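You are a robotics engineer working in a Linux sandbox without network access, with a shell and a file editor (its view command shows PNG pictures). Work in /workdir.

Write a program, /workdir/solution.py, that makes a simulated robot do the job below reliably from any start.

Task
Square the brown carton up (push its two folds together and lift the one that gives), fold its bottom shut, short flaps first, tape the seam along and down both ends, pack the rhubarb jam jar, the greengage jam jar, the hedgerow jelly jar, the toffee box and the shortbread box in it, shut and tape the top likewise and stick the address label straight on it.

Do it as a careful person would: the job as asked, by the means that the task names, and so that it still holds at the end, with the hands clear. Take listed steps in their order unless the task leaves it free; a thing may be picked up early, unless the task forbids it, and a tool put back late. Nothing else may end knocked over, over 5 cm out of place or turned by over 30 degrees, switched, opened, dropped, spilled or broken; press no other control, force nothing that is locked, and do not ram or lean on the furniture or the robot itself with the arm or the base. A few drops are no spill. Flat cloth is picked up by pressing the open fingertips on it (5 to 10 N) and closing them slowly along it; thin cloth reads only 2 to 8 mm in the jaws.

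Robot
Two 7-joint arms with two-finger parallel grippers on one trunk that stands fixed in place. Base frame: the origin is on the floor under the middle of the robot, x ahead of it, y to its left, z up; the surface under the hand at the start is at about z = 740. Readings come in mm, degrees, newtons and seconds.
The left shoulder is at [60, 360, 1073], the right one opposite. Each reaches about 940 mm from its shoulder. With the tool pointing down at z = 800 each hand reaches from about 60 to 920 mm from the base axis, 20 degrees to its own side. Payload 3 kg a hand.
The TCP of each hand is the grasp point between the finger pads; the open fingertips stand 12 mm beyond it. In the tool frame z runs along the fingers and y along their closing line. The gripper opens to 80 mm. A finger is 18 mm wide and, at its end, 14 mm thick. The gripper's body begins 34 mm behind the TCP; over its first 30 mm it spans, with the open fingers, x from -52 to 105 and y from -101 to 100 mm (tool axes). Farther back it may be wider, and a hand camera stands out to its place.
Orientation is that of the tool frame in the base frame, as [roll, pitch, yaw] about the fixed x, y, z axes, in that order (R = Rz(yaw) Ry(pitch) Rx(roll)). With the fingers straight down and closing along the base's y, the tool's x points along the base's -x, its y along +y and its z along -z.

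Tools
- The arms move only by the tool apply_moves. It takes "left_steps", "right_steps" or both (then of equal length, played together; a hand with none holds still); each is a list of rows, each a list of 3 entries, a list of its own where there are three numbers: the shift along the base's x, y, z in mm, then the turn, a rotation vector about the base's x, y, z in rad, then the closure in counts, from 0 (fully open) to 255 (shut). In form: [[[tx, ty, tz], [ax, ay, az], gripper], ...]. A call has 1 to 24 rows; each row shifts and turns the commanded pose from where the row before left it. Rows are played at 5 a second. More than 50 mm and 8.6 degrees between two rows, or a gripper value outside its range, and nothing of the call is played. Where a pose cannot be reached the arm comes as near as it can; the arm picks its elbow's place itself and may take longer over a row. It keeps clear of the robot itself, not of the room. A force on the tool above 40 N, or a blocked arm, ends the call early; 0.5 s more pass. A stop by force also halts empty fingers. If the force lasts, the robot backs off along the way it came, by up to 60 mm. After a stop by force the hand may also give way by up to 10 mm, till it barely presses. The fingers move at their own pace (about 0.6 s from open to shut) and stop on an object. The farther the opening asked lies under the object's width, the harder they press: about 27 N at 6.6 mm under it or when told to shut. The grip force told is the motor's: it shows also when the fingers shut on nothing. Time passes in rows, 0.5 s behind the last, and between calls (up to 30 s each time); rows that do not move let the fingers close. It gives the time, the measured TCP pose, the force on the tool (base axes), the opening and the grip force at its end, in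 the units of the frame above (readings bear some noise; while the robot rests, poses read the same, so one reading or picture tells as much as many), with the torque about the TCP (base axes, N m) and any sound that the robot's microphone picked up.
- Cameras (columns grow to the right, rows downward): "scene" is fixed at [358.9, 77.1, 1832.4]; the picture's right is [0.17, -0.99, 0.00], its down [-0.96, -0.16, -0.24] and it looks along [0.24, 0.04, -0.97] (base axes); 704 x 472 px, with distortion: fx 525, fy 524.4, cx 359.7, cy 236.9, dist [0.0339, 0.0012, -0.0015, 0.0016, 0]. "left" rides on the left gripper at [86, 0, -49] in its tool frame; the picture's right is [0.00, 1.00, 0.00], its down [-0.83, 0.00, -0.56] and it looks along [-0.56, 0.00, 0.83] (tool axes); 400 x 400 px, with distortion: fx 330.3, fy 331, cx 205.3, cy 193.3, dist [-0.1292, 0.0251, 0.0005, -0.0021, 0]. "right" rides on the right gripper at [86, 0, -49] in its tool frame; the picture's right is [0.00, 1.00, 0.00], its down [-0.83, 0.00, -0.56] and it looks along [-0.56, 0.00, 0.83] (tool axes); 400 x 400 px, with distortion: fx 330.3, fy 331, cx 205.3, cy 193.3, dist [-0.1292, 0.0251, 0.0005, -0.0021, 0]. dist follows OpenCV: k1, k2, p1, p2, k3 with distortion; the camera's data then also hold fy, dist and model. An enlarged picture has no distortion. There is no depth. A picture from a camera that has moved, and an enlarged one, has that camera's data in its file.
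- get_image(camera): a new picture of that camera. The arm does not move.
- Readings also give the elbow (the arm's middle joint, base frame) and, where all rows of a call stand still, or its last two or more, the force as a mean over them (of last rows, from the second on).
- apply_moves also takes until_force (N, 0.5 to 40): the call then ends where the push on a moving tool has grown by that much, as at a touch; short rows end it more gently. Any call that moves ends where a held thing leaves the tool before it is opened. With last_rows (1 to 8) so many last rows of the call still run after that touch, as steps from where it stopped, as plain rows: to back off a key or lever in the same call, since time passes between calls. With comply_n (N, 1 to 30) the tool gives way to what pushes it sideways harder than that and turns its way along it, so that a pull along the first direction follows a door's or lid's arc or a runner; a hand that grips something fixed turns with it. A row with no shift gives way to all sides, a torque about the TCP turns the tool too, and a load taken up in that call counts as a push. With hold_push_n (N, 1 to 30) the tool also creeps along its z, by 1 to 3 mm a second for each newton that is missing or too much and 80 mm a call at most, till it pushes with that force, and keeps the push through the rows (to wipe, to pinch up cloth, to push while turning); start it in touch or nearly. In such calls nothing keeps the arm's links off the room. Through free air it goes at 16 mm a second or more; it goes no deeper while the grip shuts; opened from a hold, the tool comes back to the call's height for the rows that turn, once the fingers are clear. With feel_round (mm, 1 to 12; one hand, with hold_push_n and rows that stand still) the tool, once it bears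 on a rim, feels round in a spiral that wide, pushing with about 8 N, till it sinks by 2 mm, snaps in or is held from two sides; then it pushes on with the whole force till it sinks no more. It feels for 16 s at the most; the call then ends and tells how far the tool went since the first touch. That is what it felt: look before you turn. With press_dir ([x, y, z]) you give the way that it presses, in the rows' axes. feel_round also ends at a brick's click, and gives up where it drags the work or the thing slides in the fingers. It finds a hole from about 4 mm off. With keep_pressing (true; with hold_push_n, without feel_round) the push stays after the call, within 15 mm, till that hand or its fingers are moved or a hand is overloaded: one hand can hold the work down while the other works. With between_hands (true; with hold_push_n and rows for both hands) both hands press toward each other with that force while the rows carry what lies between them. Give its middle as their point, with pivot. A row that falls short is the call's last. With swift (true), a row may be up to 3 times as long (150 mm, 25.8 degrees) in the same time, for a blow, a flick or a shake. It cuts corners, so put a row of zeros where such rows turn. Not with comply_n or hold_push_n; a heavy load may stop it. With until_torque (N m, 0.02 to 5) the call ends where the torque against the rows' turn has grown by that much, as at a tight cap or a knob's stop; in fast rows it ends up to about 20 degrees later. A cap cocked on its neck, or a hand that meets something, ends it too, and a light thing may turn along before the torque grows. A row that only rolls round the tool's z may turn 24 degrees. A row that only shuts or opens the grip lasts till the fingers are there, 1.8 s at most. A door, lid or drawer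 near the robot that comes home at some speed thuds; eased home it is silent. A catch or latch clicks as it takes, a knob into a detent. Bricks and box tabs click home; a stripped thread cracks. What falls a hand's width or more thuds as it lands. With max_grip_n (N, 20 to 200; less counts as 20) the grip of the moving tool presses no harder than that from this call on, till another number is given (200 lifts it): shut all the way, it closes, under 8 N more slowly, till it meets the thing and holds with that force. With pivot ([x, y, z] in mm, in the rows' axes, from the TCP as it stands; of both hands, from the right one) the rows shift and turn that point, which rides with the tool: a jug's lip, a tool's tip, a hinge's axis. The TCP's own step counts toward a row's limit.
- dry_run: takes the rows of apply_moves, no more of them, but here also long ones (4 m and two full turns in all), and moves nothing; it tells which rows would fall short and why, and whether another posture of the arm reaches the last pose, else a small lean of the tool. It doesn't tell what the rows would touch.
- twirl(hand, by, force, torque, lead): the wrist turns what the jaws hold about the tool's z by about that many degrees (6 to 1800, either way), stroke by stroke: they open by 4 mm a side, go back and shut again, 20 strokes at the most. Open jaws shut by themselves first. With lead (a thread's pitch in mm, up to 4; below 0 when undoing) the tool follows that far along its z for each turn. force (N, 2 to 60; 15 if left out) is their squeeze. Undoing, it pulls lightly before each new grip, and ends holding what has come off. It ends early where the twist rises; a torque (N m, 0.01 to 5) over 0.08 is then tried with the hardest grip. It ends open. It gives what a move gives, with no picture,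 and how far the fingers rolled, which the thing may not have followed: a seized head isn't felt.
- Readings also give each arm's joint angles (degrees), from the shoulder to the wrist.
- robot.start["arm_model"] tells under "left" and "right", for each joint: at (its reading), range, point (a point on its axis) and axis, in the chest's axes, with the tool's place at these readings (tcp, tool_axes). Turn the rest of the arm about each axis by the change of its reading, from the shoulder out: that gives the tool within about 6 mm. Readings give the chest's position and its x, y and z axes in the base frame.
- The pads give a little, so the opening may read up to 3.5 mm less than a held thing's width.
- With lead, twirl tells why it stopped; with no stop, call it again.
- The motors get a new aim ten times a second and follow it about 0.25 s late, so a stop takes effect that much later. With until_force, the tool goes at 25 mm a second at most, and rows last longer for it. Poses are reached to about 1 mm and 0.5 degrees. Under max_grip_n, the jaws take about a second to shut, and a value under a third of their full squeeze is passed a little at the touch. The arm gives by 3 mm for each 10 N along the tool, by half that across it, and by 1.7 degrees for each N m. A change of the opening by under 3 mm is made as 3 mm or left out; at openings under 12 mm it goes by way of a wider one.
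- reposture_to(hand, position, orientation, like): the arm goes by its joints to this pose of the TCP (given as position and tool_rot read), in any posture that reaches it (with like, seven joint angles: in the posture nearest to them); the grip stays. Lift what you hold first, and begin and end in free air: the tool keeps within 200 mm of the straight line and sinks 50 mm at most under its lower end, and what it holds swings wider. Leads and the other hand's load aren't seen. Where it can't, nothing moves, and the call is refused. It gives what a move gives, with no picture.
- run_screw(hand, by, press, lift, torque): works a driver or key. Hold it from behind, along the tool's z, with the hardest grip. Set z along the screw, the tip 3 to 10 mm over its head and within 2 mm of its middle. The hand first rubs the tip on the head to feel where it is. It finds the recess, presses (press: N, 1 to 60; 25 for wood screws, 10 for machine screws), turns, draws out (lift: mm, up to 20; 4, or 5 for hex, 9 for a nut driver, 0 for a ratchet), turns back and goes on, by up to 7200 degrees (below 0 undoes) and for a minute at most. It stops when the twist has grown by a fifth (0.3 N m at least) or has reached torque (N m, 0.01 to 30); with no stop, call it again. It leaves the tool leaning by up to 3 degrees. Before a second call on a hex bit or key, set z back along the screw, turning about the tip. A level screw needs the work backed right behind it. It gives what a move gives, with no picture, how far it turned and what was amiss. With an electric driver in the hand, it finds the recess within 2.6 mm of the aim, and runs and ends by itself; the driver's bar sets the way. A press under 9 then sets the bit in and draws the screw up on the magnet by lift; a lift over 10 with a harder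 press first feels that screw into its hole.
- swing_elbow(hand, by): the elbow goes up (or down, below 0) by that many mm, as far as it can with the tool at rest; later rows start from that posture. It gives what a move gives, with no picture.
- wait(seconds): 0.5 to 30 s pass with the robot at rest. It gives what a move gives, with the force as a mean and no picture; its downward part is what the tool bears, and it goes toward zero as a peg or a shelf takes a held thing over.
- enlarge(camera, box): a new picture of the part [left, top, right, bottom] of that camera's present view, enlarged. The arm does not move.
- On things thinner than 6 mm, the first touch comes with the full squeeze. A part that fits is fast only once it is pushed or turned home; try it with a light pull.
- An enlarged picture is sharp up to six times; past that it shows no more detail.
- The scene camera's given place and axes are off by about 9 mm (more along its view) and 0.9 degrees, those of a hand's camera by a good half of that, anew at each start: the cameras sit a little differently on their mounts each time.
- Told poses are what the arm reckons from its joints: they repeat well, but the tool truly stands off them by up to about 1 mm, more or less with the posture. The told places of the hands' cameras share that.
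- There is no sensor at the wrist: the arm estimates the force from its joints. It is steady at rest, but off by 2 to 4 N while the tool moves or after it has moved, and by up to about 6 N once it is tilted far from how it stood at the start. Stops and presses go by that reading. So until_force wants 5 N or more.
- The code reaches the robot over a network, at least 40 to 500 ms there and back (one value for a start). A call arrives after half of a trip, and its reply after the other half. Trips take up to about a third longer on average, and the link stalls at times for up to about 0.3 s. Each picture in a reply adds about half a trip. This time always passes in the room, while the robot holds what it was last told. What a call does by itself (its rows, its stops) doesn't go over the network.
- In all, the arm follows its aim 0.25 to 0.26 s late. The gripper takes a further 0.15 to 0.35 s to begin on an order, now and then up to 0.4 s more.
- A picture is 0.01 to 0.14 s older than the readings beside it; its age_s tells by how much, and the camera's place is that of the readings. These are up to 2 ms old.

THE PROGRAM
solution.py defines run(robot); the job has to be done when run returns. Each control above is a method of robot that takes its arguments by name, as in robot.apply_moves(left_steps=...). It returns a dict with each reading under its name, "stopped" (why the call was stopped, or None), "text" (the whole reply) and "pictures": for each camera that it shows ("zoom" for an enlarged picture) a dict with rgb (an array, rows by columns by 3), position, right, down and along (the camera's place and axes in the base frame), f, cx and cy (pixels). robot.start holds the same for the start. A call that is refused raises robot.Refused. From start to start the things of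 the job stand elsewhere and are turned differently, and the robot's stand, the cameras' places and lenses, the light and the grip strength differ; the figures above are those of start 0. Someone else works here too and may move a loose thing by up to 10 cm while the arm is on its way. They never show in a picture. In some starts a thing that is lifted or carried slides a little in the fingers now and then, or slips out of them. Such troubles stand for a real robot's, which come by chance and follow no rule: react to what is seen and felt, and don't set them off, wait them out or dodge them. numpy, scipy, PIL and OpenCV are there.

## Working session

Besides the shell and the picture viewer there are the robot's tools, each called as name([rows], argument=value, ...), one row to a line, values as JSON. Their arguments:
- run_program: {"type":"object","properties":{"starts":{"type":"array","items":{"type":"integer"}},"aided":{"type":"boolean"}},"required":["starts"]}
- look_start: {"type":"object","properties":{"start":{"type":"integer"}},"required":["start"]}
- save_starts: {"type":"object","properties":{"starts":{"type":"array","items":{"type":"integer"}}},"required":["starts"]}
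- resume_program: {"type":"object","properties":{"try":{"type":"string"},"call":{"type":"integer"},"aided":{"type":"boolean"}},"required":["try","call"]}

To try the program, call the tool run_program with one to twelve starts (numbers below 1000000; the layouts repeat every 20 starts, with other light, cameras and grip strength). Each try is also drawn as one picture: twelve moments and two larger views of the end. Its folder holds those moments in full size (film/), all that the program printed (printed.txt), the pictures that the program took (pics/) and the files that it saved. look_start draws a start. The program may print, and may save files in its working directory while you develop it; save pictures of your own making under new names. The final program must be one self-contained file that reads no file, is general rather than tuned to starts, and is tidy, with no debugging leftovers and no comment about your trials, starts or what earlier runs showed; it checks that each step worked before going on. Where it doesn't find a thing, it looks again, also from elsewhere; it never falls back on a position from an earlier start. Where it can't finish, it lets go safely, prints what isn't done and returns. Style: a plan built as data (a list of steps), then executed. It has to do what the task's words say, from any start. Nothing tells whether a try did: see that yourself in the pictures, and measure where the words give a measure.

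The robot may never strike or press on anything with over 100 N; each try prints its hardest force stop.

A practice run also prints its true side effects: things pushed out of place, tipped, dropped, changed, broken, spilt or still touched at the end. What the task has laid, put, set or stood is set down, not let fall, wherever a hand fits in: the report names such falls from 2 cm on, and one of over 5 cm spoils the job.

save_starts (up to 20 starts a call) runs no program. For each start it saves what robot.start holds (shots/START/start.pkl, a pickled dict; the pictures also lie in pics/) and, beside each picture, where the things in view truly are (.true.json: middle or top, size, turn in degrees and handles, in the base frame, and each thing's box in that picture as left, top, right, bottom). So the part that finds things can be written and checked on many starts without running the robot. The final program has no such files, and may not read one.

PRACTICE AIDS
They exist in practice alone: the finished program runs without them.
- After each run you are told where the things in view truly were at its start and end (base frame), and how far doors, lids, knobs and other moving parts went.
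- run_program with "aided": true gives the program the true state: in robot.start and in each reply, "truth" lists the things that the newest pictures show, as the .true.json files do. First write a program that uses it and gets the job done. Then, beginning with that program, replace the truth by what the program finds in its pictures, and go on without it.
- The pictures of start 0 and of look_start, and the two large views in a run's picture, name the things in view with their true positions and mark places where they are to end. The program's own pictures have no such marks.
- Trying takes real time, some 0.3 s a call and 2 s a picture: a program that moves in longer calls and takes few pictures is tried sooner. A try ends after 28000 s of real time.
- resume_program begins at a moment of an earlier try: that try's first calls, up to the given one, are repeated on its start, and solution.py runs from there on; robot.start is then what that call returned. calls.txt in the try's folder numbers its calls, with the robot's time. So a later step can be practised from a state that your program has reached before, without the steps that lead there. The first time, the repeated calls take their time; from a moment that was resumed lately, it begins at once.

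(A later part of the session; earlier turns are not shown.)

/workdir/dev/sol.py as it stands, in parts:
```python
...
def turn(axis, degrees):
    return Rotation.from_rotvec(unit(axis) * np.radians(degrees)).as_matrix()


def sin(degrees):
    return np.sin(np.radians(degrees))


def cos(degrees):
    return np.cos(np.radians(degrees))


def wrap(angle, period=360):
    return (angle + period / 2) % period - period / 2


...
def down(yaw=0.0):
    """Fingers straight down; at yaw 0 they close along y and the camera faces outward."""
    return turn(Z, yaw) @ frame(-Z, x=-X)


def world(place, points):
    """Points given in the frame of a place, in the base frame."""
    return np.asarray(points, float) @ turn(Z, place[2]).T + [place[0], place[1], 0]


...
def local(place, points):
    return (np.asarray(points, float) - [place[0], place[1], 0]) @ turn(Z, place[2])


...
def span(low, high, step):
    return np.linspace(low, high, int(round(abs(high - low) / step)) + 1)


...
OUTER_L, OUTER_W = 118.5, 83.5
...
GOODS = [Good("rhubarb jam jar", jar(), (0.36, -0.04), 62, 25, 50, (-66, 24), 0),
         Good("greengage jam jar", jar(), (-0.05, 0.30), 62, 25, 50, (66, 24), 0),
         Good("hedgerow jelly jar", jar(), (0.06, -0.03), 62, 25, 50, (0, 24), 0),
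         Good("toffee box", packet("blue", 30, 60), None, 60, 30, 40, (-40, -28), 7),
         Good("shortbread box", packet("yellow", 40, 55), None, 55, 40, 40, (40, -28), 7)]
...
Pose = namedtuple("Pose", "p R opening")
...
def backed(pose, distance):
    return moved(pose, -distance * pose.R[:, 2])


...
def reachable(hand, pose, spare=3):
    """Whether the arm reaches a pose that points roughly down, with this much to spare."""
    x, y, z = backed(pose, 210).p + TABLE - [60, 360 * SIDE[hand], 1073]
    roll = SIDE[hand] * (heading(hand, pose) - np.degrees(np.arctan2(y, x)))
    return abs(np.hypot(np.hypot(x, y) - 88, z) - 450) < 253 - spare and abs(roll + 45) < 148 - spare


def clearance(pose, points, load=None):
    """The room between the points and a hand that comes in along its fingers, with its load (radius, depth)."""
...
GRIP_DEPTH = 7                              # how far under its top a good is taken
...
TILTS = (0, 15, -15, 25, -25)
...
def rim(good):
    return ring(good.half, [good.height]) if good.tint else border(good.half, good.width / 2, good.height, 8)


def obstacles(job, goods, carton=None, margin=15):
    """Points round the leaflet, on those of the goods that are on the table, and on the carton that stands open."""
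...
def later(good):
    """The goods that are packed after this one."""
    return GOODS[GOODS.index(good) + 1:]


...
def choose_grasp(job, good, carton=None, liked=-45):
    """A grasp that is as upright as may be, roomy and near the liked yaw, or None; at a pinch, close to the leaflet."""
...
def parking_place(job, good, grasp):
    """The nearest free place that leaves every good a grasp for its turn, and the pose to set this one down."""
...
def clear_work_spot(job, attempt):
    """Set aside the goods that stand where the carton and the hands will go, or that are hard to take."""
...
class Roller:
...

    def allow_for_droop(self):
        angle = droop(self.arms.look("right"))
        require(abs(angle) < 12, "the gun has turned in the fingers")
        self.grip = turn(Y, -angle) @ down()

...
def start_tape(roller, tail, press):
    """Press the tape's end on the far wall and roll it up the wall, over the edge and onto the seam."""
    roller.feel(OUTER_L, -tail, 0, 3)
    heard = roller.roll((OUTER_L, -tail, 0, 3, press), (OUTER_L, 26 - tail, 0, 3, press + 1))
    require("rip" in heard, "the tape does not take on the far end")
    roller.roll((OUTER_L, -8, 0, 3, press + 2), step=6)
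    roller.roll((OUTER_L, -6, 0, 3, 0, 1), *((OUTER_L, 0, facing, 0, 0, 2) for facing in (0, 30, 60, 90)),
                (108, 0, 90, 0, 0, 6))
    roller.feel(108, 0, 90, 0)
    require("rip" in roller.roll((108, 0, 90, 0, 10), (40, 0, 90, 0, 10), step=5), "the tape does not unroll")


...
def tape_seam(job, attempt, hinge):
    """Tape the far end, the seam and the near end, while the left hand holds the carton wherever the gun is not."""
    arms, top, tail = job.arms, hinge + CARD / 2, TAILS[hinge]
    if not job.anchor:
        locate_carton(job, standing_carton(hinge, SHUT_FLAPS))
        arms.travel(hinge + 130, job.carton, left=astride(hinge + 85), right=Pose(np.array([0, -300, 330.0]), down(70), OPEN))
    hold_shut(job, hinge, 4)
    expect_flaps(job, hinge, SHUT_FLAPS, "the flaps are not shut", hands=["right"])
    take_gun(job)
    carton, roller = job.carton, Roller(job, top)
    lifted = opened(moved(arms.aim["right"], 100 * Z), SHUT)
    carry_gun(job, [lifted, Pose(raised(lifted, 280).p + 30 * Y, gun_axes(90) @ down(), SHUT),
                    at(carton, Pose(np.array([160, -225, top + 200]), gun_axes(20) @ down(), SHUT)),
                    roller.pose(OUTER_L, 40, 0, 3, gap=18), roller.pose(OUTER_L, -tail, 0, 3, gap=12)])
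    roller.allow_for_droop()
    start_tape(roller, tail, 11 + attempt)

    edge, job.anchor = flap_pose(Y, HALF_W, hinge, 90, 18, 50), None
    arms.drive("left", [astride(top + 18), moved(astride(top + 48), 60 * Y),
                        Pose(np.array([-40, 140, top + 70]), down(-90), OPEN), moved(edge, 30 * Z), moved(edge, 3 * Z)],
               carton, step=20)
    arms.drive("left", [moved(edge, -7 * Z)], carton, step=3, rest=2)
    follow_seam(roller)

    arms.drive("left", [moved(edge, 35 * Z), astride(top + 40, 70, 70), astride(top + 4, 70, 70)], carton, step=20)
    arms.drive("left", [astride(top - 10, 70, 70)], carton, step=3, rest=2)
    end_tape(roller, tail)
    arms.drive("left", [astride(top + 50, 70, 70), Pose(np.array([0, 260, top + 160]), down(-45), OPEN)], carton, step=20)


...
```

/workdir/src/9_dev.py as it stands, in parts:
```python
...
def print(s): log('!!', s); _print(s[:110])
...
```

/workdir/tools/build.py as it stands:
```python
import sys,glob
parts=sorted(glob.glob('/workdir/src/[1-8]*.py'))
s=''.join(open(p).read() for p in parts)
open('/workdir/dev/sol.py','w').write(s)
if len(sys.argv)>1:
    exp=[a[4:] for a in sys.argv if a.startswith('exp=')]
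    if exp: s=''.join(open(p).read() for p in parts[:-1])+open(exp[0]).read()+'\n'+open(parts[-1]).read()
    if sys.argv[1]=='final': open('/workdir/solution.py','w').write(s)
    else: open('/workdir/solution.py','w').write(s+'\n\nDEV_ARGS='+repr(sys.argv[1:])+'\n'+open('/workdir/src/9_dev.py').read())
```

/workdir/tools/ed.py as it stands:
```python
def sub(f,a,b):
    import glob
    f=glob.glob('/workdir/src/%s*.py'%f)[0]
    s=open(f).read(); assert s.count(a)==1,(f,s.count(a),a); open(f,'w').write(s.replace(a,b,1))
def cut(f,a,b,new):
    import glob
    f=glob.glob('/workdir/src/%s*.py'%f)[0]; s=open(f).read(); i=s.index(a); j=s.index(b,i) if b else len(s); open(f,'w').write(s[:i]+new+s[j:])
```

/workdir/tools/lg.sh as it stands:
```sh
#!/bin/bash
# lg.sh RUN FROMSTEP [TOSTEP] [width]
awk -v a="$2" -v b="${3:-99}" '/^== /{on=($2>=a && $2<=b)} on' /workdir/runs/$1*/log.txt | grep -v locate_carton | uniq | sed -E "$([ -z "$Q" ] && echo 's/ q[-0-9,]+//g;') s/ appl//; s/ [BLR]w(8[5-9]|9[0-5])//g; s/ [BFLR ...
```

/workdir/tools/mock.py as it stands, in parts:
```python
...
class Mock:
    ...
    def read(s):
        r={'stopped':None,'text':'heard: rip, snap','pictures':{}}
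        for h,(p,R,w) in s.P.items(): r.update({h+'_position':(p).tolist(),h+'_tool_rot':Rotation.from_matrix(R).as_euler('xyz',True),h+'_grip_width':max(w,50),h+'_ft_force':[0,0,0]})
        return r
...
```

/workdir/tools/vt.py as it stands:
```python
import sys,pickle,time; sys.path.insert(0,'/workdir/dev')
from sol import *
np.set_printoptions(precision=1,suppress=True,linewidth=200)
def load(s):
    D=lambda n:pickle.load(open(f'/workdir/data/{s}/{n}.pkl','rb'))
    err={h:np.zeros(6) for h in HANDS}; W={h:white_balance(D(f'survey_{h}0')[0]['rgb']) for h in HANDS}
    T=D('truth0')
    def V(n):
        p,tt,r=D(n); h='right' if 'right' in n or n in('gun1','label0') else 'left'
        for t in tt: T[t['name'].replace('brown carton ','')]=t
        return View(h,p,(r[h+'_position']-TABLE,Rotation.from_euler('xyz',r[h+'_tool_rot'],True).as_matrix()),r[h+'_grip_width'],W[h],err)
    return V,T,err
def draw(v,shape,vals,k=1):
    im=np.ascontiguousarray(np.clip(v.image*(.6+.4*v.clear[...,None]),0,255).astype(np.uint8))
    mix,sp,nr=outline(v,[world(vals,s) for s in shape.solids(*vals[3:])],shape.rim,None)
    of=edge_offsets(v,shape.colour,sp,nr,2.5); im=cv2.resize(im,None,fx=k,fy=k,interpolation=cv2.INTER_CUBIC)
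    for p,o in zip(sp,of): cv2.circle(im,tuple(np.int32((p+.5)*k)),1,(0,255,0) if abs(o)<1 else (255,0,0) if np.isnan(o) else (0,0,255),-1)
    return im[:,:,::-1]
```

resume_program(try="071_start50", call=177, aided=true)

```text
start 50: the program ran to its end; ended at 593 s after 65 calls; force stops 0; side effects: none; picture: runs/074_start50/film.png
truly, at the start (base frame, mm): brown carton middle [615.0, -17.0, 742.0], turned -99.0 degrees; rhubarb jam jar middle [684.0, 194.0, 771.0], turned 172.0 degrees; brown carton inside top [571.0, -10.0, 823.0], turned -99.0 degrees; greengage jam jar middle [541.0, 341.0, 771.0], turned -164.0 degrees; hedgerow jelly jar middle [751.0, 338.0, 771.0], turned -71.0 degrees; toffee box middle [778.0, 215.0, 770.0], turned 135.0 degrees; shortbread box middle [505.0, 256.0, 767.0], turned -9.0 degrees; address label middle [663.0, -525.0, 815.0], turned -87.0 degrees; brown carton back wall middle [590.0, -175.0, 751.0], turned to 178.0 degrees (shut 90.0, open 0.0); brown carton back bottom flap middle [499.0, -160.0, 751.0], turned to 0.0 degrees (shut 90.0, open 0.0); brown carton back top flap middle [680.0, -189.0, 751.0], turned to 0.0 degrees (shut 90.0, open 0.0); red tape gun middle [601.0, -366.0, 769.0], turned 1.0 degrees; brown carton front bottom flap middle [525.0, -2.0, 742.0], turned to 0.0 degrees (shut 90.0, open 0.0); brown carton left wall middle [620.0, 18.0, 748.0], turned to 2.0 degrees (shut 90.0, open 0.0); brown carton front top flap middle [705.0, -31.0, 742.0], turned to 0.0 degrees (shut 90.0, open 0.0); brown carton left bottom flap middle [534.0, 32.0, 748.0], turned to 0.0 degrees (shut 90.0, open 0.0)
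truly, at the end (base frame, mm): brown carton middle [542.0, 163.0, 871.0], turned -180.0 degrees; rhubarb jam jar middle [712.0, 273.0, 771.0], turned -143.0 degrees; brown carton inside top [542.0, 81.0, 916.0], turned -180.0 degrees; greengage jam jar middle [520.0, 358.0, 771.0], turned -164.0 degrees; hedgerow jelly jar middle [751.0, 338.0, 771.0], turned -71.0 degrees; toffee box middle [779.0, 214.0, 770.0], turned 180.0 degrees; shortbread box middle [605.0, 358.0, 767.0], turned 0.0 degrees; address label middle [663.0, -525.0, 815.0], turned -87.0 degrees; brown carton left bottom flap middle [617.0, 82.0, 918.0], turned to 90.0 degrees (shut 90.0, open 0.0); brown carton left wall middle [658.0, 81.0, 871.0], turned to 89.2 degrees (shut 90.0, open 0.0); brown carton front bottom flap middle [542.0, 122.0, 922.0], turned to 90.3 degrees (shut 90.0, open 0.0); brown carton back bottom flap middle [540.0, 40.0, 922.0], turned to 90.3 degrees (shut 90.0, open 0.0); brown carton back wall middle [540.0, -1.0, 871.0], turned to 90.8 degrees (shut 90.0, open 0.0); brown carton right bottom flap middle [465.0, 81.0, 918.0], turned to 90.0 degrees (shut 90.0, open 0.0); brown carton left top flap middle [658.0, 81.0, 784.0], turned to 0.0 degrees (shut 90.0, open 0.0); brown carton front top flap middle [542.0, 163.0, 780.0], turned to 0.3 degrees (shut 90.0, open 0.0)
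truly, parts that move: brown carton back wall turns from 90 (shut) to 0 (open) degrees: 178 at the start, 90.7 to 178 on the way, 90.8 at the end; brown carton back bottom flap turns from 90 (shut) to 0 (open) degrees: 0 at the start, 0 to 90.3 on the way, 90.3 at the end; brown carton back top flap turns from 90 (shut) to 0 (open) degrees: 0 at the start, 0 to 0.7 on the way, 0.7 at the end; brown carton front bottom flap turns from 90 (shut) to 0 (open) degrees: 0 at the start, 0 to 90.3 on the way, 90.3 at the end; brown carton left wall turns from 90 (shut) to 0 (open) degrees: 2 at the start, 2 to 89.2 on the way, 89.2 at the end; brown carton front top flap turns from 90 (shut) to 0 (open) degrees: 0 at the start, 0 to 0.3 on the way, 0.3 at the end; brown carton left bottom flap turns from 90 (shut) to 0 (open) degrees: 0 at the start, 0 to 90.3 on the way, 90 at the end; brown carton right bottom flap turns from 90 (shut) to 0 (open) degrees: 90.1 at the start, 90 to 90.3 on the way, 90 at the end
stopped
```

```bash
cd /workdir; tools/lg.sh 074 11 14 170
```

```text
== 11 tape the bottom @177 t=445 
178 hold_shut:1220 |l 456,82,196 F-3,-2,19 w49 (541,164,871 y180.0 t90) 
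 fit card [540.6 82.4 -0.2 90. 90. 90. 90. ] -> [539.9 82.1 -0.6 75. 118.9 89.6 89.4] [66 62]
 flaps (90, 90, 90, 90) [0. 0. 0. 0.]
186 take_gun:1374 |r 565,-383,179 F0,0,1 w80 (542,164,871 y180.0 t90) 
 fit red [ 597. -369. -6.] -> [ 599.2 -367.4 0.7] [73]
188 grip_handle:1342 |r 562,-385,75 F-1,-1,0 w80 (542,164,871 y180.0 t90) 
189 grip_handle:1343 |r 562,-385,29 F-0,-0,0 w80 (542,164,871 y180.0 t90) 
190 grip_handle:1344 |r 571,-385,29 F-1,0,-1 w32 (542,164,871 y180.0 t90) 
191 grip_handle:1345 |r 571,-385,29 F-1,0,-0 w22g23 <red -30,17,-0 t0> (542,164,871 y180.0 t90) 
192 carry_gun:1388 |r 613,-285,313 F-2,-3,-3 w22g23 <red -30,17,0 t90> (542,164,871 y180.0 t90) 
193 carry_gun:1388 |r 707,79,301 F-1,-2,-3 w22g23 <red -30,18,0 t90> (542,164,871 y180.0 t90) 
 droop 0.1
195 feel:1438 |r 701,79,301 F0,-2,-3 w22g23 <red -30,17,1 t90> (542,164,871 y180.0 t90) 
196 feel:1438 |r 698,78,301 F0,-2,-3 w22g23 <red -30,17,1 t90> (542,164,871 y180.0 t90) 
197 feel:1438 |r 695,79,301 F-0,-2,-3 w22g23 <red -30,17,0 t90> (542,164,871 y180.0 t90) 
198 feel:1438 |r 693,79,301 F2,-2,-3 w22g23 <red -30,17,0 t90> (542,164,871 y180.0 t90) 
199 start_tape:1451 |r 679,79,329 F3,-2,-6 w23g23 <red -30,19,-0 t90> (542,163,871 y-180.0 t90) ['heard: rip'] 
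200 start_tape:1453 |r 678,79,349 F3,-3,-5 w23g23 <red -29,19,0 t90> (542,163,871 y-180.0 t90) ['heard: rip'] 
201 start_tape:1454 |r 682,79,372 F1,-3,-4 w22g23 <red -32,17,-0 t90> (542,163,871 y-180.0 t90) 
202 feel:1438 |r 682,79,372 F1,-4,-4 w22g23 <red -32,18,-0 t90> (542,163,871 y-180.0 t90) 
203 feel:1438 |r 682,79,369 F-0,-4,-2 w22g23 <red -32,17,-0 t90> (542,163,871 y-180.0 t90) 
204 feel:1438 |r 682,79,369 F1,-4,5 w22g23 <red -32,17,-0 t90> (542,163,871 y-180.0 t90) ['heard: rip'] 
205 start_tape:1457 |r 616,80,368 F2,-2,11 w22g23 <red -31,17,0 t90> (542,163,871 y-180.0 t90) ['heard: rip, rip'] 
206 tape_seam:1501 |l 526,180,238 F-2,0,-0 w80 (542,164,871 y-180.0 t90) 
207 tape_seam:1501 |l 540,155,201 F-1,-0,-0 w80 (542,164,871 y-180.0 t90) 
208 tape_seam:1504 |l 540,155,198 F-0,-1,22 w80 (542,164,871 y-180.0 t90) 
209 follow_seam:1462 |r 428,82,350 F1,-2,9 w23g23 <red -29,20,-0 t90> (542,164,871 y-180.0 t90) ['heard: rip, rip'] 
210 follow_seam:1462 |r 293,83,300 F-0,-3,1 w22g23 <red -31,18,0 t90> (542,164,871 y-180.0 t90) ['heard: rip, rip'] 
211 follow_seam:1464 |r 243,84,250 F0,-3,-2 w22g23 <red -31,17,-0 t90> (542,164,871 y-180.0 t90) 
212 tape_seam:1507 |l 610,81,200 F-3,-1,0 w70 (542,164,871 y-180.0 t90) 
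213 tape_seam:1508 |l 610,80,196 F-4,0,18 w70 (542,163,871 y-180.0 t90) 
214 feel:1438 |r 243,84,250 F-0,-2,-3 w22g23 <red -31,17,0 t90> (542,163,871 y-180.0 t90) 
215 feel:1438 |r 247,83,250 F-2,-2,-2 w22g23 <red -31,17,0 t90> (542,163,871 y-180.0 t90) 
216 feel:1438 |r 250,84,250 F-2,-2,-2 w22g23 <red -31,17,-0 t90> (542,163,871 y-180.0 t90) 
217 feel:1438 |r 252,84,250 F-2,-3,-3 w22g23 <red -31,17,-0 t90> (542,163,871 y-180.0 t90) 
218 feel:1438 |r 254,84,249 F-6,-3,-3 w22g23 <red -31,17,0 t90> (542,163,872 y-180.0 t90) ['heard: rip'] 
219 end_tape:1471 |r 262,83,220 F-7,-3,0 w23g23 <red -32,15,-0 t90> (542,163,871 y-180.0 t90) ['heard: rip'] 
220 end_tape:1474 |r 329,84,284 F-2,-3,-4 w23g23 <red -31,14,-0 t90> (542,163,871 y-180.0 t90) 
221 end_tape:1474 |r 344,84,292 F-6,-4,-2 w23g22 <red -32,14,0 t90> (542,163,871 y-180.0 t90) ['heard: snap'] 
222 end_tape:1479 |r 302,84,290 F-0,-3,-3 w23g23 <red -31,14,0 t90> (542,163,871 y-180.0 t90) 
223 end_tape:1480 |r 268,84,421 F-1,-3,-4 w23g23 <red -32,15,-0 t90> (542,163,871 y-180.0 t90) 
224 tape_seam:1510 |l 541,341,345 F-1,0,-0 w80 (542,163,871 y-180.0 t90) 
 est [539.9 82.1 -0.6]
== 12 put the tape gun back @224 t=558 
225 carry_gun:1388 |r 555,-340,241 F-0,1,-3 w22g23 <red -30,17,2 t17> (542,163,871 y-180.0 t90) 
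226 carry_gun:1388 |r 572,-385,64 F-0,-1,-3 w22g23 <red -31,17,2 t4> (542,163,871 y-180.0 t90) 
227 set_down:583 |r 572,-385,32 F0,-0,-0 w22g23 <red -31,18,2 t1> (542,163,871 y-180.0 t90) 
228 release_gun:1358 |r 566,-385,181 F-1,-1,-2 w80 (542,163,871 y-180.0 t90) 
 fit red [ 596.2 -370.4 -5.3] -> [ 602.2 -368.3 0.9] [69]
 est [539.9 82.1 -0.6]
== 13 check the bottom tape @229 t=572 
 fit card [539.9 82.1 -0.6 90. 90. 90. 90. ] -> [540.4 81.7 -0.3 84.3 97.6 84.2 90.2] [83 59]
 flaps (90, 90, 90, 90) [0. 0. 0. 0.]
237 check_tape:1549 repo |r 450,-400,370 F1,0,0 w80 (542,163,871 y-180.0 t90) 
238 check_tape:1551 |l 380,82,316 F-1,-0,-1 w80 (542,163,871 y-180.0 t90) 
 tape [61 61 55 56 56 54 53 51 44 44 38 32]
 tape [91 87 83 82 84 81 79]
240 check_tape:1551 |l 663,80,316 F-2,0,-0 w80 (542,163,871 y-180.0 t90) 
241 check_tape:1551 |l 700,80,315 F-1,0,0 w80 (542,163,871 y-180.0 t90) 
 tape [31 37 43 48 53 55 56 61 59 61 62 62]
 tape [28 25 26 24 26 22 23]
 est [540.4 81.7 -0.3]
```

```bash
cd /workdir && python3 - <<'EOF'
import sys; sys.path.insert(0,'tools')
from ed import *
sub('70','def allow_for_droop(self):','def allow_for_droop(self, limit):')
sub('70','abs(angle) < 12,','abs(angle) < limit,')
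sub('70','roller.allow_for_droop()','roller.allow_for_droop(6 + 2 * attempt)')
sub('70','''*((OUTER_L, 0, facing, 0, 0, 2) for facing in (0, 30, 60, 90)),
''','''*((OUTER_L, 0, facing, 0, 0, 2 + facing / 45) for facing in (0, 30, 60, 90)),
''')
EOF
python3 tools/build.py && D=6 N=4 python3 tools/mock.py | grep -E "calls|tape|seam|feel|gun"; tools/lg.sh 071_start43 20 20 200 | head -30; python3 - <<'EOF'
import pickle,numpy as np
n,s,a=pickle.load(open('/workdir/runs/071_start43/state20.pkl','rb'))
print(n,{k:v for k,v in s.items()})
EOF
```

```text
[573.  33.   0.] [540. 110.   0.] 296 calls
   start_tape:1458 err 0 arms (108, 'w7', 'body') 
   tape_seam:1502 err 0 arms (108, 'w7', 'body') 
[600. 141.   0.] [572 110   0] 296 calls
   start_tape:1458 err 0 arms (108, 'w7', 'body') 
   tape_seam:1502 err 0 arms (108, 'w7', 'body') 
[500.   2.   0.] [500. 107.   0.] 320 calls
   feel:1438 err 4 arms (165, 'w7', 'body') ('right', array([ 22.,  -8.,  46., 161., 161.,  67., -62.]))
   start_tape:1458 err 0 arms (108, 'w7', 'body') 
   tape_seam:1502 err 0 arms (108, 'w7', 'body') 
   follow_seam:1465 err 5 arms (289, 'fore', 'body') ('right', array([ 20.,  -8.,  49., 161., 161.,  67., -62.]))
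[500. 187.   0.] [525. 143.   0.] 320 calls
   start_tape:1458 err 0 arms (108, 'w7', 'body') 
   tape_seam:1502 err 0 arms (108, 'w7', 'body') 
== 20 pack the shortbread box @327 t=772 
328 carry:826 |l 665,283,195 F3,0,2 w58 (543,192,792 y-2.0 t90) Ft-85 Lt-25 Rt-25 
329 carry:826 |l 740,377,154 F4,2,3 w58 (543,192,792 y-2.0 t90) Ft-85 Rt-25 
 fit yellow [742.2 377.6 49. ] -> [738.3 379.1 49. ] [97]
 moved shortbread box 739,379,767 -> 800,362,767 t0 seen 330
331 carry:826 |l 736,375,94 F4,-0,2 w58 (543,192,792 y-2.0 t90) Ft-85 Rt-25 
 moved shortbread box 800,362,767 -> 828,355,767 t0 seen 331
332 take:869 |l 736,375,48 F2,1,3 w58 (543,192,792 y-2.0 t90) Ft-85 Rt-25 
333 take:870 |l 736,375,48 F2,1,3 w0 (543,192,792 y-2.0 t90) Ft-85 Rt-25 
334 take:872 |l 735,375,153 F2,0,2 w58 (543,192,792 y-2.0 t90) Ft-85 Rt-25 
!! pack the shortbread box: the shortbread box is not between the fingers
 est [540.5 110.8 -2.1]
== 20 pack the shortbread box @334 t=788 AGAIN
335 carry:826 |l 745,384,153 F2,1,1 w58 (543,192,792 y-2.0 t90) Ft-85 Rt-25 
336 carry:826 |l 746,385,154 F4,2,1 w58 (543,192,792 y-2.0 t90) Ft-85 Rt-25 
 fit yellow [828.3 355.1 40. ] -> [828.9 356.9 43.8] [93]
!! pack the shortbread box: there is no room to take the shortbread box
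 est [540.5 110.8 -2.1]
== 20 pack the shortbread box @337 t=795 AGAIN
!! pack the shortbread box: there is no room to take the shortbread box
 est [540.5 110.8 -2.1]
== 20 pack the shortbread box @337 t=795 AGAIN
!! pack the shortbread box: there is no room to take the shortbread box
 est [540.5 110.8 -2.1]
== 20 pack the shortbread box @337 t=795 AGAIN
!! pack the shortbread box: there is no room to take the shortbread box
 est [540.5 110.8 -2.1]
== 20 pack the shortbread box @337 t=795 AGAIN
!! pack the shortbread box: there is no room to take the shortbread box
 est [540.5 110.8 -2.1]
327 {'front': np.float64(400.0), 'left_edge': np.float64(444.0), 'carton': array([540.53993833, 110.7705614 ,  -2.0804792 ]), 'gun': array([ 6.14461615e+02, -3.11794233e+02, -4.28723096e-01]), 'label': array([ 6.84833156e+02, -4.69391369e+02,  3.97708760e-01]), 'leaflet': array([841.15942029,  76.60869565,   6.        ]), 'goods': {'shortbread box': array([742.16253834, 380.63440505,  49.00298432])}, 'squaring_spot': array([565.,  28.,   0.]), 'taping_spot': array([540., 110.,   0.]), 'gun_home': None, 'anchor': None, 'held': None}
```

```bash
cd /workdir && for d in runs/05[3-9]* runs/06* runs/07*; do [ -f $d/log.txt ] && awk -v d=$(basename $d) '/^==/{s=$2} /^   moved/{print d,"["s"]",$0}' $d/log.txt; done | grep -v "tape gun" | cut -c1-120; echo; for d in runs/05[3-9]* runs/06* runs/07*; do [ -f $d/log.txt ] && awk -v d=$(basename $d) '/^==/{s=$2} /^   moved red/{print d,"["s"]",$0}' $d/log.txt; done | cut -c1-120 | head -40; cat tools/parktest.py
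```

```text
063_start45 [16]    moved rhubarb jam jar 468,136,788 -> 469,136,778 t0 seen 308
063_start45 [17]    moved greengage jam jar 600,133,789 -> 599,133,778 t0 seen 320
063_start45 [18]    moved hedgerow jelly jar 535,134,788 -> 535,134,775 t0 seen 332
063_start45 [19]    moved toffee box 492,82,789 -> 492,82,777 t0 seen 344
063_start45 [20]    moved shortbread box 574,82,791 -> 573,82,775 t0 seen 356
063_start45 [22]    moved rhubarb jam jar 471,137,778 -> 470,131,778 t0 seen 393
063_start48 [16]    moved rhubarb jam jar 479,130,789 -> 482,131,778 t0 seen 268
063_start48 [17]    moved greengage jam jar 606,126,788 -> 606,128,778 t0 seen 280
063_start48 [18]    moved hedgerow jelly jar 541,128,788 -> 541,128,775 t0 seen 292
063_start48 [19]    moved toffee box 504,78,789 -> 508,78,777 t7 seen 304
063_start48 [20]    moved shortbread box 581,75,792 -> 581,75,775 t0 seen 316
063_start48 [26]    moved address label 554,-471,815 -> 556,-471,823 t0 seen 432
063_start48 [26]    moved address label 544,65,861 -> 540,64,846 t2 seen 440
063_start59 [16]    moved rhubarb jam jar 436,135,789 -> 435,136,778 t0 seen 281
063_start59 [17]    moved greengage jam jar 570,129,789 -> 570,130,778 t0 seen 294
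063_start59 [18]    moved hedgerow jelly jar 503,132,788 -> 503,133,775 t0 seen 306
063_start59 [19]    moved toffee box 460,83,789 -> 459,83,777 t0 seen 319
063_start59 [20]    moved shortbread box 545,78,792 -> 545,79,775 t0 seen 331
063_start59 [26]    moved address label 636,-374,815 -> 638,-374,823 t0 seen 456
063_start59 [26]    moved address label 501,69,861 -> 498,69,845 t0 seen 464
069_start42 [14]    moved hedgerow jelly jar 515,323,771 -> 503,328,771 t0 seen 234
069_start42 [16]    moved rhubarb jam jar 475,98,789 -> 475,98,778 t0 seen 274
069_start42 [17]    moved greengage jam jar 607,95,788 -> 607,95,778 t0 seen 287
069_start42 [18]    moved hedgerow jelly jar 541,96,789 -> 541,96,775 t0 seen 299
069_start42 [19]    moved toffee box 498,46,789 -> 499,46,777 t0 seen 312
069_start42 [20]    moved shortbread box 581,43,792 -> 581,43,775 t0 seen 324
069_start42 [26]    moved address label 685,-520,815 -> 687,-520,824 t0 seen 430
069_start42 [27]    moved address label 545,34,857 -> 541,34,845 t0 seen 439
069_start57 [16]    moved rhubarb jam jar 470,158,789 -> 470,158,778 t0 seen 279
069_start57 [17]    moved greengage jam jar 603,156,788 -> 602,158,778 t0 seen 291
069_start57 [18]    moved hedgerow jelly jar 538,157,788 -> 538,157,775 t0 seen 303
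069_start57 [19]    moved toffee box 496,105,789 -> 495,105,777 t0 seen 316
069_start57 [20]    moved shortbread box 577,105,792 -> 577,105,775 t0 seen 329
069_start57 [26]    moved address label 546,-329,815 -> 547,-329,823 t0 seen 446
069_start57 [26]    moved address label 547,-329,823 -> 561,-329,831 t1 seen 447
069_start57 [27]    moved address label 548,90,857 -> 544,90,845 t0 seen 455
070_start49 [16]    moved rhubarb jam jar 478,129,789 -> 479,130,778 t0 seen 305
070_start49 [17]    moved greengage jam jar 610,128,789 -> 609,127,778 t0 seen 318
070_start49 [18]    moved hedgerow jelly jar 544,128,789 -> 544,128,775 t0 seen 332
070_start49 [19]    moved toffee box 504,76,790 -> 504,76,777 t0 seen 344
070_start49 [20]    moved shortbread box 585,76,792 -> 585,76,775 t0 seen 356
070_start49 [26]    moved address label 558,-474,815 -> 560,-474,824 t0 seen 523
070_start49 [27]    moved address label 570,63,861 -> 566,63,845 t0 seen 532
070_start53 [16]    moved rhubarb jam jar 430,138,789 -> 432,140,778 t0 seen 320
070_start53 [17]    moved greengage jam jar 563,133,788 -> 563,133,778 t0 seen 333
070_start53 [18]    moved hedgerow jelly jar 502,137,788 -> 502,139,775 t0 seen 346
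070_start53 [19]    moved toffee box 454,86,789 -> 453,86,777 t0 seen 358
070_start53 [20]    moved shortbread box 535,84,792 -> 535,84,775 t0 seen 371
070_start53 [26]    moved address label 519,-527,815 -> 520,-527,823 t0 seen 488
070_start53 [27]    moved address label 504,72,857 -> 500,72,845 t2 seen 497
071_start41 [4]    moved hedgerow jelly jar 414,37,771 -> 388,64,771 t0 seen 70
071_start41 [4]    moved hedgerow jelly jar 388,64,771 -> 373,80,771 t0 seen 71
071_start41 [16]    moved rhubarb jam jar 478,136,789 -> 478,136,778 t0 seen 297
071_start41 [17]    moved greengage jam jar 609,135,790 -> 608,134,778 t0 seen 310
071_start41 [18]    moved hedgerow jelly jar 543,136,789 -> 542,135,775 t0 seen 322
071_start41 [19]    moved toffee box 505,85,790 -> 505,85,777 t0 seen 335
071_start41 [20]    moved shortbread box 584,82,792 -> 584,82,775 t0 seen 361
071_start41 [26]    moved address label 569,-377,815 -> 571,-377,824 t0 seen 477
071_start41 [27]    moved address label 552,71,857 -> 548,71,845 t0 seen 486
071_start43 [16]    moved rhubarb jam jar 476,137,789 -> 476,138,778 t0 seen 286
071_start43 [17]    moved greengage jam jar 612,133,788 -> 611,133,778 t0 seen 299
071_start43 [18]    moved hedgerow jelly jar 543,135,788 -> 543,135,775 t0 seen 311
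071_start43 [19]    moved toffee box 499,85,790 -> 499,84,777 t0 seen 323
071_start43 [20]    moved shortbread box 739,379,767 -> 800,362,767 t0 seen 330
071_start43 [20]    moved shortbread box 800,362,767 -> 828,355,767 t0 seen 331
071_start46 [16]    moved rhubarb jam jar 472,132,789 -> 472,131,778 t0 seen 269
071_start46 [17]    moved greengage jam jar 604,131,789 -> 603,131,778 t0 seen 282
071_start46 [18]    moved hedgerow jelly jar 538,131,788 -> 538,132,775 t0 seen 295
071_start46 [19]    moved toffee box 496,79,789 -> 496,79,777 t0 seen 308
071_start46 [20]    moved shortbread box 579,79,792 -> 579,79,775 t0 seen 320
071_start46 [26]    moved address label 635,-420,815 -> 637,-420,824 t0 seen 426
071_start46 [27]    moved address label 547,69,857 -> 543,69,845 t0 seen 435
071_start47 [16]    moved rhubarb jam jar 469,143,789 -> 470,144,778 t0 seen 310
071_start47 [17]    moved greengage jam jar 600,137,789 -> 600,138,778 t0 seen 323
071_start47 [18]    moved hedgerow jelly jar 535,140,788 -> 535,140,775 t0 seen 335
071_start47 [19]    moved toffee box 493,89,789 -> 493,89,777 t0 seen 348
071_start47 [20]    moved shortbread box 573,85,792 -> 570,85,775 t5 seen 360
071_start47 [26]    moved address label 581,-423,815 -> 583,-423,824 t0 seen 476
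071_start47 [27]    moved address label 537,73,861 -> 533,73,846 t2 seen 485
071_start51 [16]    moved rhubarb jam jar 474,128,789 -> 474,129,778 t0 seen 270
071_start51 [17]    moved greengage jam jar 608,127,789 -> 607,127,778 t0 seen 285
071_start51 [18]    moved hedgerow jelly jar 541,128,789 -> 541,128,775 t0 seen 297
071_start51 [19]    moved toffee box 497,74,790 -> 497,74,777 t0 seen 310
071_start51 [20]    moved shortbread box 581,75,792 -> 581,75,775 t0 seen 323
071_start51 [26]    moved address label 685,-370,815 -> 687,-370,823 t0 seen 430
071_start51 [27]    moved address label 551,61,857 -> 547,61,845 t0 seen 439
071_start54 [16]    moved rhubarb jam jar 468,138,788 -> 468,139,778 t0 seen 289
071_start54 [17]    moved greengage jam jar 599,136,789 -> 599,139,778 t0 seen 302
071_start54 [18]    moved hedgerow jelly jar 534,137,789 -> 533,137,775 t0 seen 314
071_start54 [19]    moved toffee box 493,85,791 -> 493,85,777 t0 seen 327
071_start54 [20]    moved shortbread box 576,83,793 -> 576,83,775 t0 seen 339
071_start54 [26]    moved address label 586,-472,815 -> 588,-472,824 t0 seen 446
071_start54 [27]    moved address label 547,72,857 -> 543,72,845 t0 seen 455

065_start45 [6]    moved red tape gun 527,-315,772 -> 527,-322,769 t0 seen 211
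070_start49 [23]    moved red tape gun 444,-73,1109 -> 433,-130,769 t0 seen 443
071_start41 [9]    moved red tape gun 544,-187,769 -> 545,-193,769 t0 seen 117
import sys; sys.path.insert(0,'/workdir/tools')
from vt import *
import sol,os
from multiprocessing import Pool
def base(s):
    f=f'/workdir/data/park{s}.pkl'
    if os.path.exists(f): return pickle.load(open(f,'rb'))
    V,T,err=load(s); S=[V(f'survey_{h}{i}') for i in(0,1) for h in HANDS]; [V(f'cal_right{i}') for i in range(3)]; [V('good_'+g.name[:4]) for g in GOODS]; d={}
    d['front'],d['left_edge']=table_edges(S); job=type('J',(),d); t=T['brown carton']; d['carton']=np.r_[world([*t['centre'][:2],t['yaw']+90],[0,-80,0])[:2],t['yaw']+90]
    d['gun']=search(S,tape_gun(),table_spots(job,950,550,10))[0]; d['leaflet']=search(S,leaflet(),table_spots(job,750,200,8)+[200,0])[0]
    d['label'],d['sc']=search(S,label_feeder(),table_spots(job,975,800,8)); d['goods']={g.name:np.r_[T[g.name]['centre'][:2],0 if g.tint else T[g.name]['yaw']] for g in GOODS}
    pickle.dump(d,open(f,'wb')); return d
def one(a):
    s,seed=a; job=type('J',(),base(s)); rng=np.random.default_rng(seed); k=seed>0; t0=time.time()
    job.front+=k*rng.normal()*4; job.left_edge+=k*rng.normal()*4; job.leaflet=job.leaflet+k*rng.normal(size=3)*[8,8,2]; job.gun=job.gun+k*rng.normal(size=3)*5
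    job.goods={n:p+k*rng.normal(size=3)*[1.5,1.5,0] for n,p in job.goods.items()}
    src=open('/workdir/dev/sol.py').read(); a=src.index("    y = job.gun[1] + 424"); exec('if 1:\n'+src[a:src.index('\n\n',a)],{**globals(),'job':job}); out=[]
    def aside(job,good):
        g=choose_grasp(job,good); require(g,'no grasp '+good.name); p,goal=parking_place(job,good,g); job.goods[good.name]=p+k*rng.normal(size=3)*[1.5,1.5,0]; out.append(f"{good.name[0]}{'T' if g.R[2,2]>-.99 else ''}{p[0]:.0f},{p[1]:.0f}")
    sol.set_aside=aside; ok=True
    try: clear_work_spot(job,0)
    except Trouble as x: out.append(str(x).upper()); ok=False
    return ok,len(out),' '.join(map(str,[s,seed,'tab %.0f %.0f'%(job.front,job.left_edge),job.squaring_spot[:2].round(),job.taping_spot[:2].round(),*out,'%.0fs'%(time.time()-t0)]))
with Pool(os.cpu_count()) as p:
    p.map(base,range(20)); R=p.map(one,[(s,k) for s in range(20) for k in range(int(sys.argv[1]))])
print(sum(r[0] for r in R),len(R),'moves',np.bincount([r[1] for r in R]))
for r in R:
    if not r[0] or r[1]>6 or 'v' in sys.argv: print(r[2])
```

```bash
cd /workdir && nproc && cat > tools/movetest.py <<'EOF'
import sys; sys.path.insert(0,'/workdir/tools')
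from vt import *
import sol,os,collections
from multiprocessing import Pool
def base(s): return pickle.load(open(f'/workdir/data/park{s}.pkl','rb'))
def ext(good,place,points,skews,shifts,tilts,room=3):
    out=[]
    for yaw in (span(-180,75,15) if good.tint else [place[2]+a+b for a in (0,180) for b in skews]):
        sk=abs(wrap(yaw-place[2],180)) if not good.tint else 0
        for tilt in tilts:
            for sh in ([0] if good.tint else shifts):
                R=down(yaw)@turn(Y,tilt); p=world(place,[sh*(good.half-15)/25,0,good.height-GRIP_DEPTH]); pose=Pose(p,R,good.width+18+.7*sk)
                if reachable('left',pose,room) and reachable('left',backed(pose,105),room) and clearance(pose,points)>room: return True
    return False
def one(s):
    job=type('J',(),base(s)); rng=np.random.default_rng(s)
    src=open('/workdir/dev/sol.py').read(); a=src.index("    y = job.gun[1] + 424"); exec('if 1:\n'+src[a:src.index('\n\n',a)],{**globals(),'job':job})
    def aside(job,good):
        g=choose_grasp(job,good); p,goal=parking_place(job,good,g); job.goods[good.name]=p
    sol.set_aside=aside; clear_work_spot(job,0); res=[]
    for good in GOODS:
        home=job.goods[good.name]; oth=obstacles(job,later(good),job.taping_spot,0); tree=cKDTree(oth[:,:2]); n=0
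        while n<12:
            a=rng.uniform(0,360); p=home+rng.uniform(50,100)*np.array([cos(a),sin(a),0]); r=world(p,rim(good))
            l=local(job.leaflet,r); c=local(job.taping_spot,r)
            if tree.query(r[:,:2])[0].min()<10 or r[:,0].min()<job.front or r[:,1].max()>job.left_edge or ((l[:,0]>0)&(abs(l[:,1])<210)).any() or ((abs(c[:,0])<120)&(abs(c[:,1])<165)).any(): continue
            n+=1; job.goods[good.name]=p
            def lv(goods,m):
                pts=obstacles(job,goods,job.taping_spot,m)
                for k,a in enumerate([([0],[0],[0]),([0],[0],TILTS),([0],[0,-25,25],TILTS),([0,-15,15,-30,30],[0],TILTS),([0,-15,15,-30,30],[0,-25,25],TILTS),([0,-15,15,-30,30],[0,-25,25],TILTS+(35,-35))]):
                    if ext(good,p,pts,*a): return k
                return 9
            res.append((s,good.name[:4],p.round(),lv(later(good),5),lv([],5),lv([],-20)))
        del job.goods[good.name]
    return res
with Pool(os.cpu_count()) as p: R=sum(p.map(one,range(20)),[])
for k in (3,4,5): print(sorted(collections.Counter(r[k] for r in R).items()))
for r in R:
    if r[4]==9: print(r)
EOF
time python3 tools/movetest.py 2>&1 | head -60
```

```text
2
[(0, 877), (1, 206), (2, 20), (3, 22), (4, 10), (5, 6), (9, 59)]
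[(0, 904), (1, 204), (2, 16), (3, 21), (4, 9), (5, 5), (9, 41)]
[(0, 915), (1, 216), (2, 11), (3, 20), (4, 8), (5, 5), (9, 25)]
(0, 'hedg', array([773., 212.,   0.]), 9, 9, 9)
(2, 'toff', array([775.,  -1.,   0.]), 9, 9, 9)
(2, 'toff', array([791.,  22.,   0.]), 9, 9, 9)
(3, 'toff', array([602., 309.,   0.]), 9, 9, 9)
(3, 'toff', array([582., 310.,   0.]), 9, 9, 9)
(9, 'hedg', array([771., 189.,   0.]), 9, 9, 9)
(9, 'hedg', array([768., 216.,   0.]), 9, 9, 0)
(9, 'hedg', array([749., 202.,   0.]), 9, 9, 1)
(9, 'toff', array([739., 229.,  79.]), 9, 9, 3)
(9, 'shor', array([901., 315.,  90.]), 9, 9, 9)
(10, 'shor', array([562., 313.,   0.]), 9, 9, 9)
(10, 'shor', array([525., 325.,   0.]), 9, 9, 9)
(10, 'shor', array([520., 321.,   0.]), 9, 9, 9)
(10, 'shor', array([546., 315.,   0.]), 9, 9, 9)
(10, 'shor', array([549., 296.,   0.]), 9, 9, 9)
(10, 'shor', array([562., 310.,   0.]), 9, 9, 9)
(10, 'shor', array([583., 304.,   0.]), 9, 9, 9)
(12, 'toff', array([ 862.,  283., -125.]), 9, 9, 3)
(13, 'gree', array([317., 269.,   0.]), 9, 9, 9)
(13, 'gree', array([306., 266.,   0.]), 9, 9, 9)
(13, 'gree', array([334., 260.,   0.]), 9, 9, 9)
(13, 'hedg', array([682., 261.,   0.]), 9, 9, 1)
(13, 'hedg', array([677., 223.,   0.]), 9, 9, 9)
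(13, 'hedg', array([670., 230.,   0.]), 9, 9, 1)
(13, 'hedg', array([667., 246.,   0.]), 9, 9, 1)
(13, 'hedg', array([673., 253.,   0.]), 9, 9, 1)
(13, 'hedg', array([676., 246.,   0.]), 9, 9, 1)
(13, 'hedg', array([659., 253.,   0.]), 9, 9, 1)
(13, 'hedg', array([668., 253.,   0.]), 9, 9, 1)
(13, 'hedg', array([666., 241.,   0.]), 9, 9, 1)
(13, 'hedg', array([671., 226.,   0.]), 9, 9, 1)
(14, 'toff', array([365., 248.,  90.]), 9, 9, 9)
(15, 'rhub', array([766., 198.,   0.]), 9, 9, 1)
(15, 'rhub', array([755., 199.,   0.]), 9, 9, 1)
(16, 'hedg', array([755.,  70.,   0.]), 9, 9, 9)
(16, 'hedg', array([767.,  48.,   0.]), 9, 9, 9)
(16, 'hedg', array([739., 100.,   0.]), 9, 9, 9)
(16, 'hedg', array([754.,  75.,   0.]), 9, 9, 9)
(16, 'hedg', array([733.,  80.,   0.]), 9, 9, 9)
(16, 'hedg', array([735.,  74.,   0.]), 9, 9, 9)
(19, 'toff', array([797., 436.,   0.]), 9, 9, 1)
real	0m30.499s
user	0m56.291s
sys	0m0.989s
```

```bash
cd /workdir && for d in runs/05[3-9]* runs/06* runs/07*; do [ -f $d/log.txt ] && awk -v d=$(basename $d) '/^==/{s=$2} /^!!/{print d,"["s"]",$0}' $d/log.txt; done | grep -v "no room\|Not done\|packed, taped" | cut -c1-150; grep -l "left the tool" runs/*/log.txt runs/*/printed.txt
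```

```text
059_start0 [6] !! square the carton up: stopped in row 5 (left hand): the force on the tool passed its limit at 40 N (the readings are from after the 
059_start0 [6] !! square the carton up: the carton does not look as it should
061_start0 [19] !! pack the toffee box: the toffee box is not between the fingers
061_start1 [4] !! clear the work spot: stopped in row 5 (left hand): the held thing left the tool; the commanded pose is now the measured one
061_start1 [6] !! square the carton up: stopped in row 11 (right hand): the force on the tool changed by as much as was asked; the commanded pose now 
061_start1 [11] !! tape the bottom: stopped in row 7 (right hand): the force on the tool passed its limit at 40 N (the readings are from after the sto
061_start1 [11] !! tape the bottom: stopped in row 7 (right hand): the force on the tool passed its limit at 40 N (the readings are from after the sto
061_start1 [11] !! tape the bottom: stopped in row 7 (right hand): the force on the tool passed its limit at 40 N (the readings are from after the sto
061_start1 [11] !! tape the bottom: stopped in row 7 (right hand): the force on the tool passed its limit at 40 N (the readings are from after the sto
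061_start1 [11] !! tape the bottom: stopped in row 7 (right hand): the force on the tool passed its limit at 40 N (the readings are from after the sto
061_start1 [11] !! tape the bottom: stopped in row 7 (right hand): the force on the tool passed its limit at 40 N (the readings are from after the sto
061_start4 [4] !! clear the work spot: stopped in row 4 (left hand): the held thing left the tool; the commanded pose is now the measured one
061_start4 [4] !! clear the work spot: the greengage jam jar is not between the fingers
061_start4 [13] !! check the bottom tape: the tape does not run the whole way
061_start4 [11] !! tape the bottom: the roller does not meet the carton where it should
061_start4 [11] !! tape the bottom: the roller does not meet the carton where it should
061_start5 [7] !! stand it bottom up: the carton does not stand open on its end
061_start5 [7] !! stand it bottom up: the carton does not look as it should
063_start45 [6] !! square the carton up: stopped in row 18 (right hand): the force on the tool passed its limit at 42 N (the readings are from after t
063_start45 [26] !! stick the label on: reposture_to was refused: it found no way there; nothing moved
063_start45 [26] !! stick the label on: reposture_to was refused: it found no way there; nothing moved
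063_start48 [26] !! stick the label on: a hand fell short of its aim
063_start48 [26] !! stick the label on: a hand fell short of its aim
063_start57 [6] !! square the carton up: stopped in row 6 (left hand): the force on the tool passed its limit at 40 N (the readings are from after the
063_start57 [7] !! stand it bottom up: the carton does not stand open on its end
063_start57 [7] !! stand it bottom up: the carton is not as it should be
063_start59 [23] !! tape the top: stopped in row 4 (right hand): the held thing left the tool
063_start59 [26] !! stick the label on: a hand fell short of its aim
063_start59 [26] !! stick the label on: a hand fell short of its aim
069_start49 [1] !! calibrate the cameras: the carton's outline does not match in all views
069_start49 [1] !! calibrate the cameras: the carton's outline does not match in all views
069_start53 [6] !! square the carton up: the carton is not as it should be
069_start53 [6] !! square the carton up: the carton is not as it should be
070_start49 [6] !! square the carton up: the carton does not stay square
070_start49 [23] !! tape the top: a hand fell short of its aim
070_start53 [6] !! square the carton up: the carton does not stay square
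071_start41 [4] !! clear the work spot: the hedgerow jelly jar is not between the fingers
071_start41 [6] !! square the carton up: stopped in row 12 (left hand): the force on the tool passed its limit at 40 N (the readings are from after th
071_start41 [20] !! pack the shortbread box: stopped in row 2 (left hand): the force on the tool changed by as much as was asked
071_start43 [20] !! pack the shortbread box: the shortbread box is not between the fingers
071_start47 [6] !! square the carton up: stopped in row 20 (left hand): the force on the tool passed its limit at 40 N (the readings are from after th
071_start50 [11] !! tape the bottom: the tape does not unroll
071_start50 [13] !! check the bottom tape: the tape does not run the whole way
071_start50 [13] !! check the bottom tape: the tape does not run the whole way
071_start50 [11] !! tape the bottom: the tape does not unroll
071_start50 [11] !! tape the bottom: the roller does not meet the carton where it should
071_start52 [7] !! stand it bottom up: the carton does not stand open on its end
071_start52 [7] !! stand it bottom up: the carton is not as it should be
071_start52 [7] !! stand it bottom up: the carton is not as it should be
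071_start54 [6] !! square the carton up: stopped in row 13 (right hand): the force on the tool passed its limit at 40 N (the readings are from after t
runs/055_start3/log.txt
runs/057_start4/log.txt
runs/061_start1/log.txt
runs/061_start4/log.txt
runs/063_start59/log.txt
runs/032_start3/printed.txt
runs/038_start3/printed.txt
runs/055_start3/printed.txt
runs/057_start4/printed.txt
runs/061_start1/printed.txt
runs/061_start4/printed.txt
runs/063_start59/printed.txt
```

```bash
cd /workdir && grep -h -B3 -A12 "left the tool" runs/071_start41/log.txt | sed -E 's/ q[-0-9,]+//g; s/ appl//; s/ [BLR]w(8[5-9]|9[0-5])//g; s/ [BFLR]b(89|90|91)//g; s/ +/ /g' | cut -c1-260 | head -50
```

```text
(no output)
```

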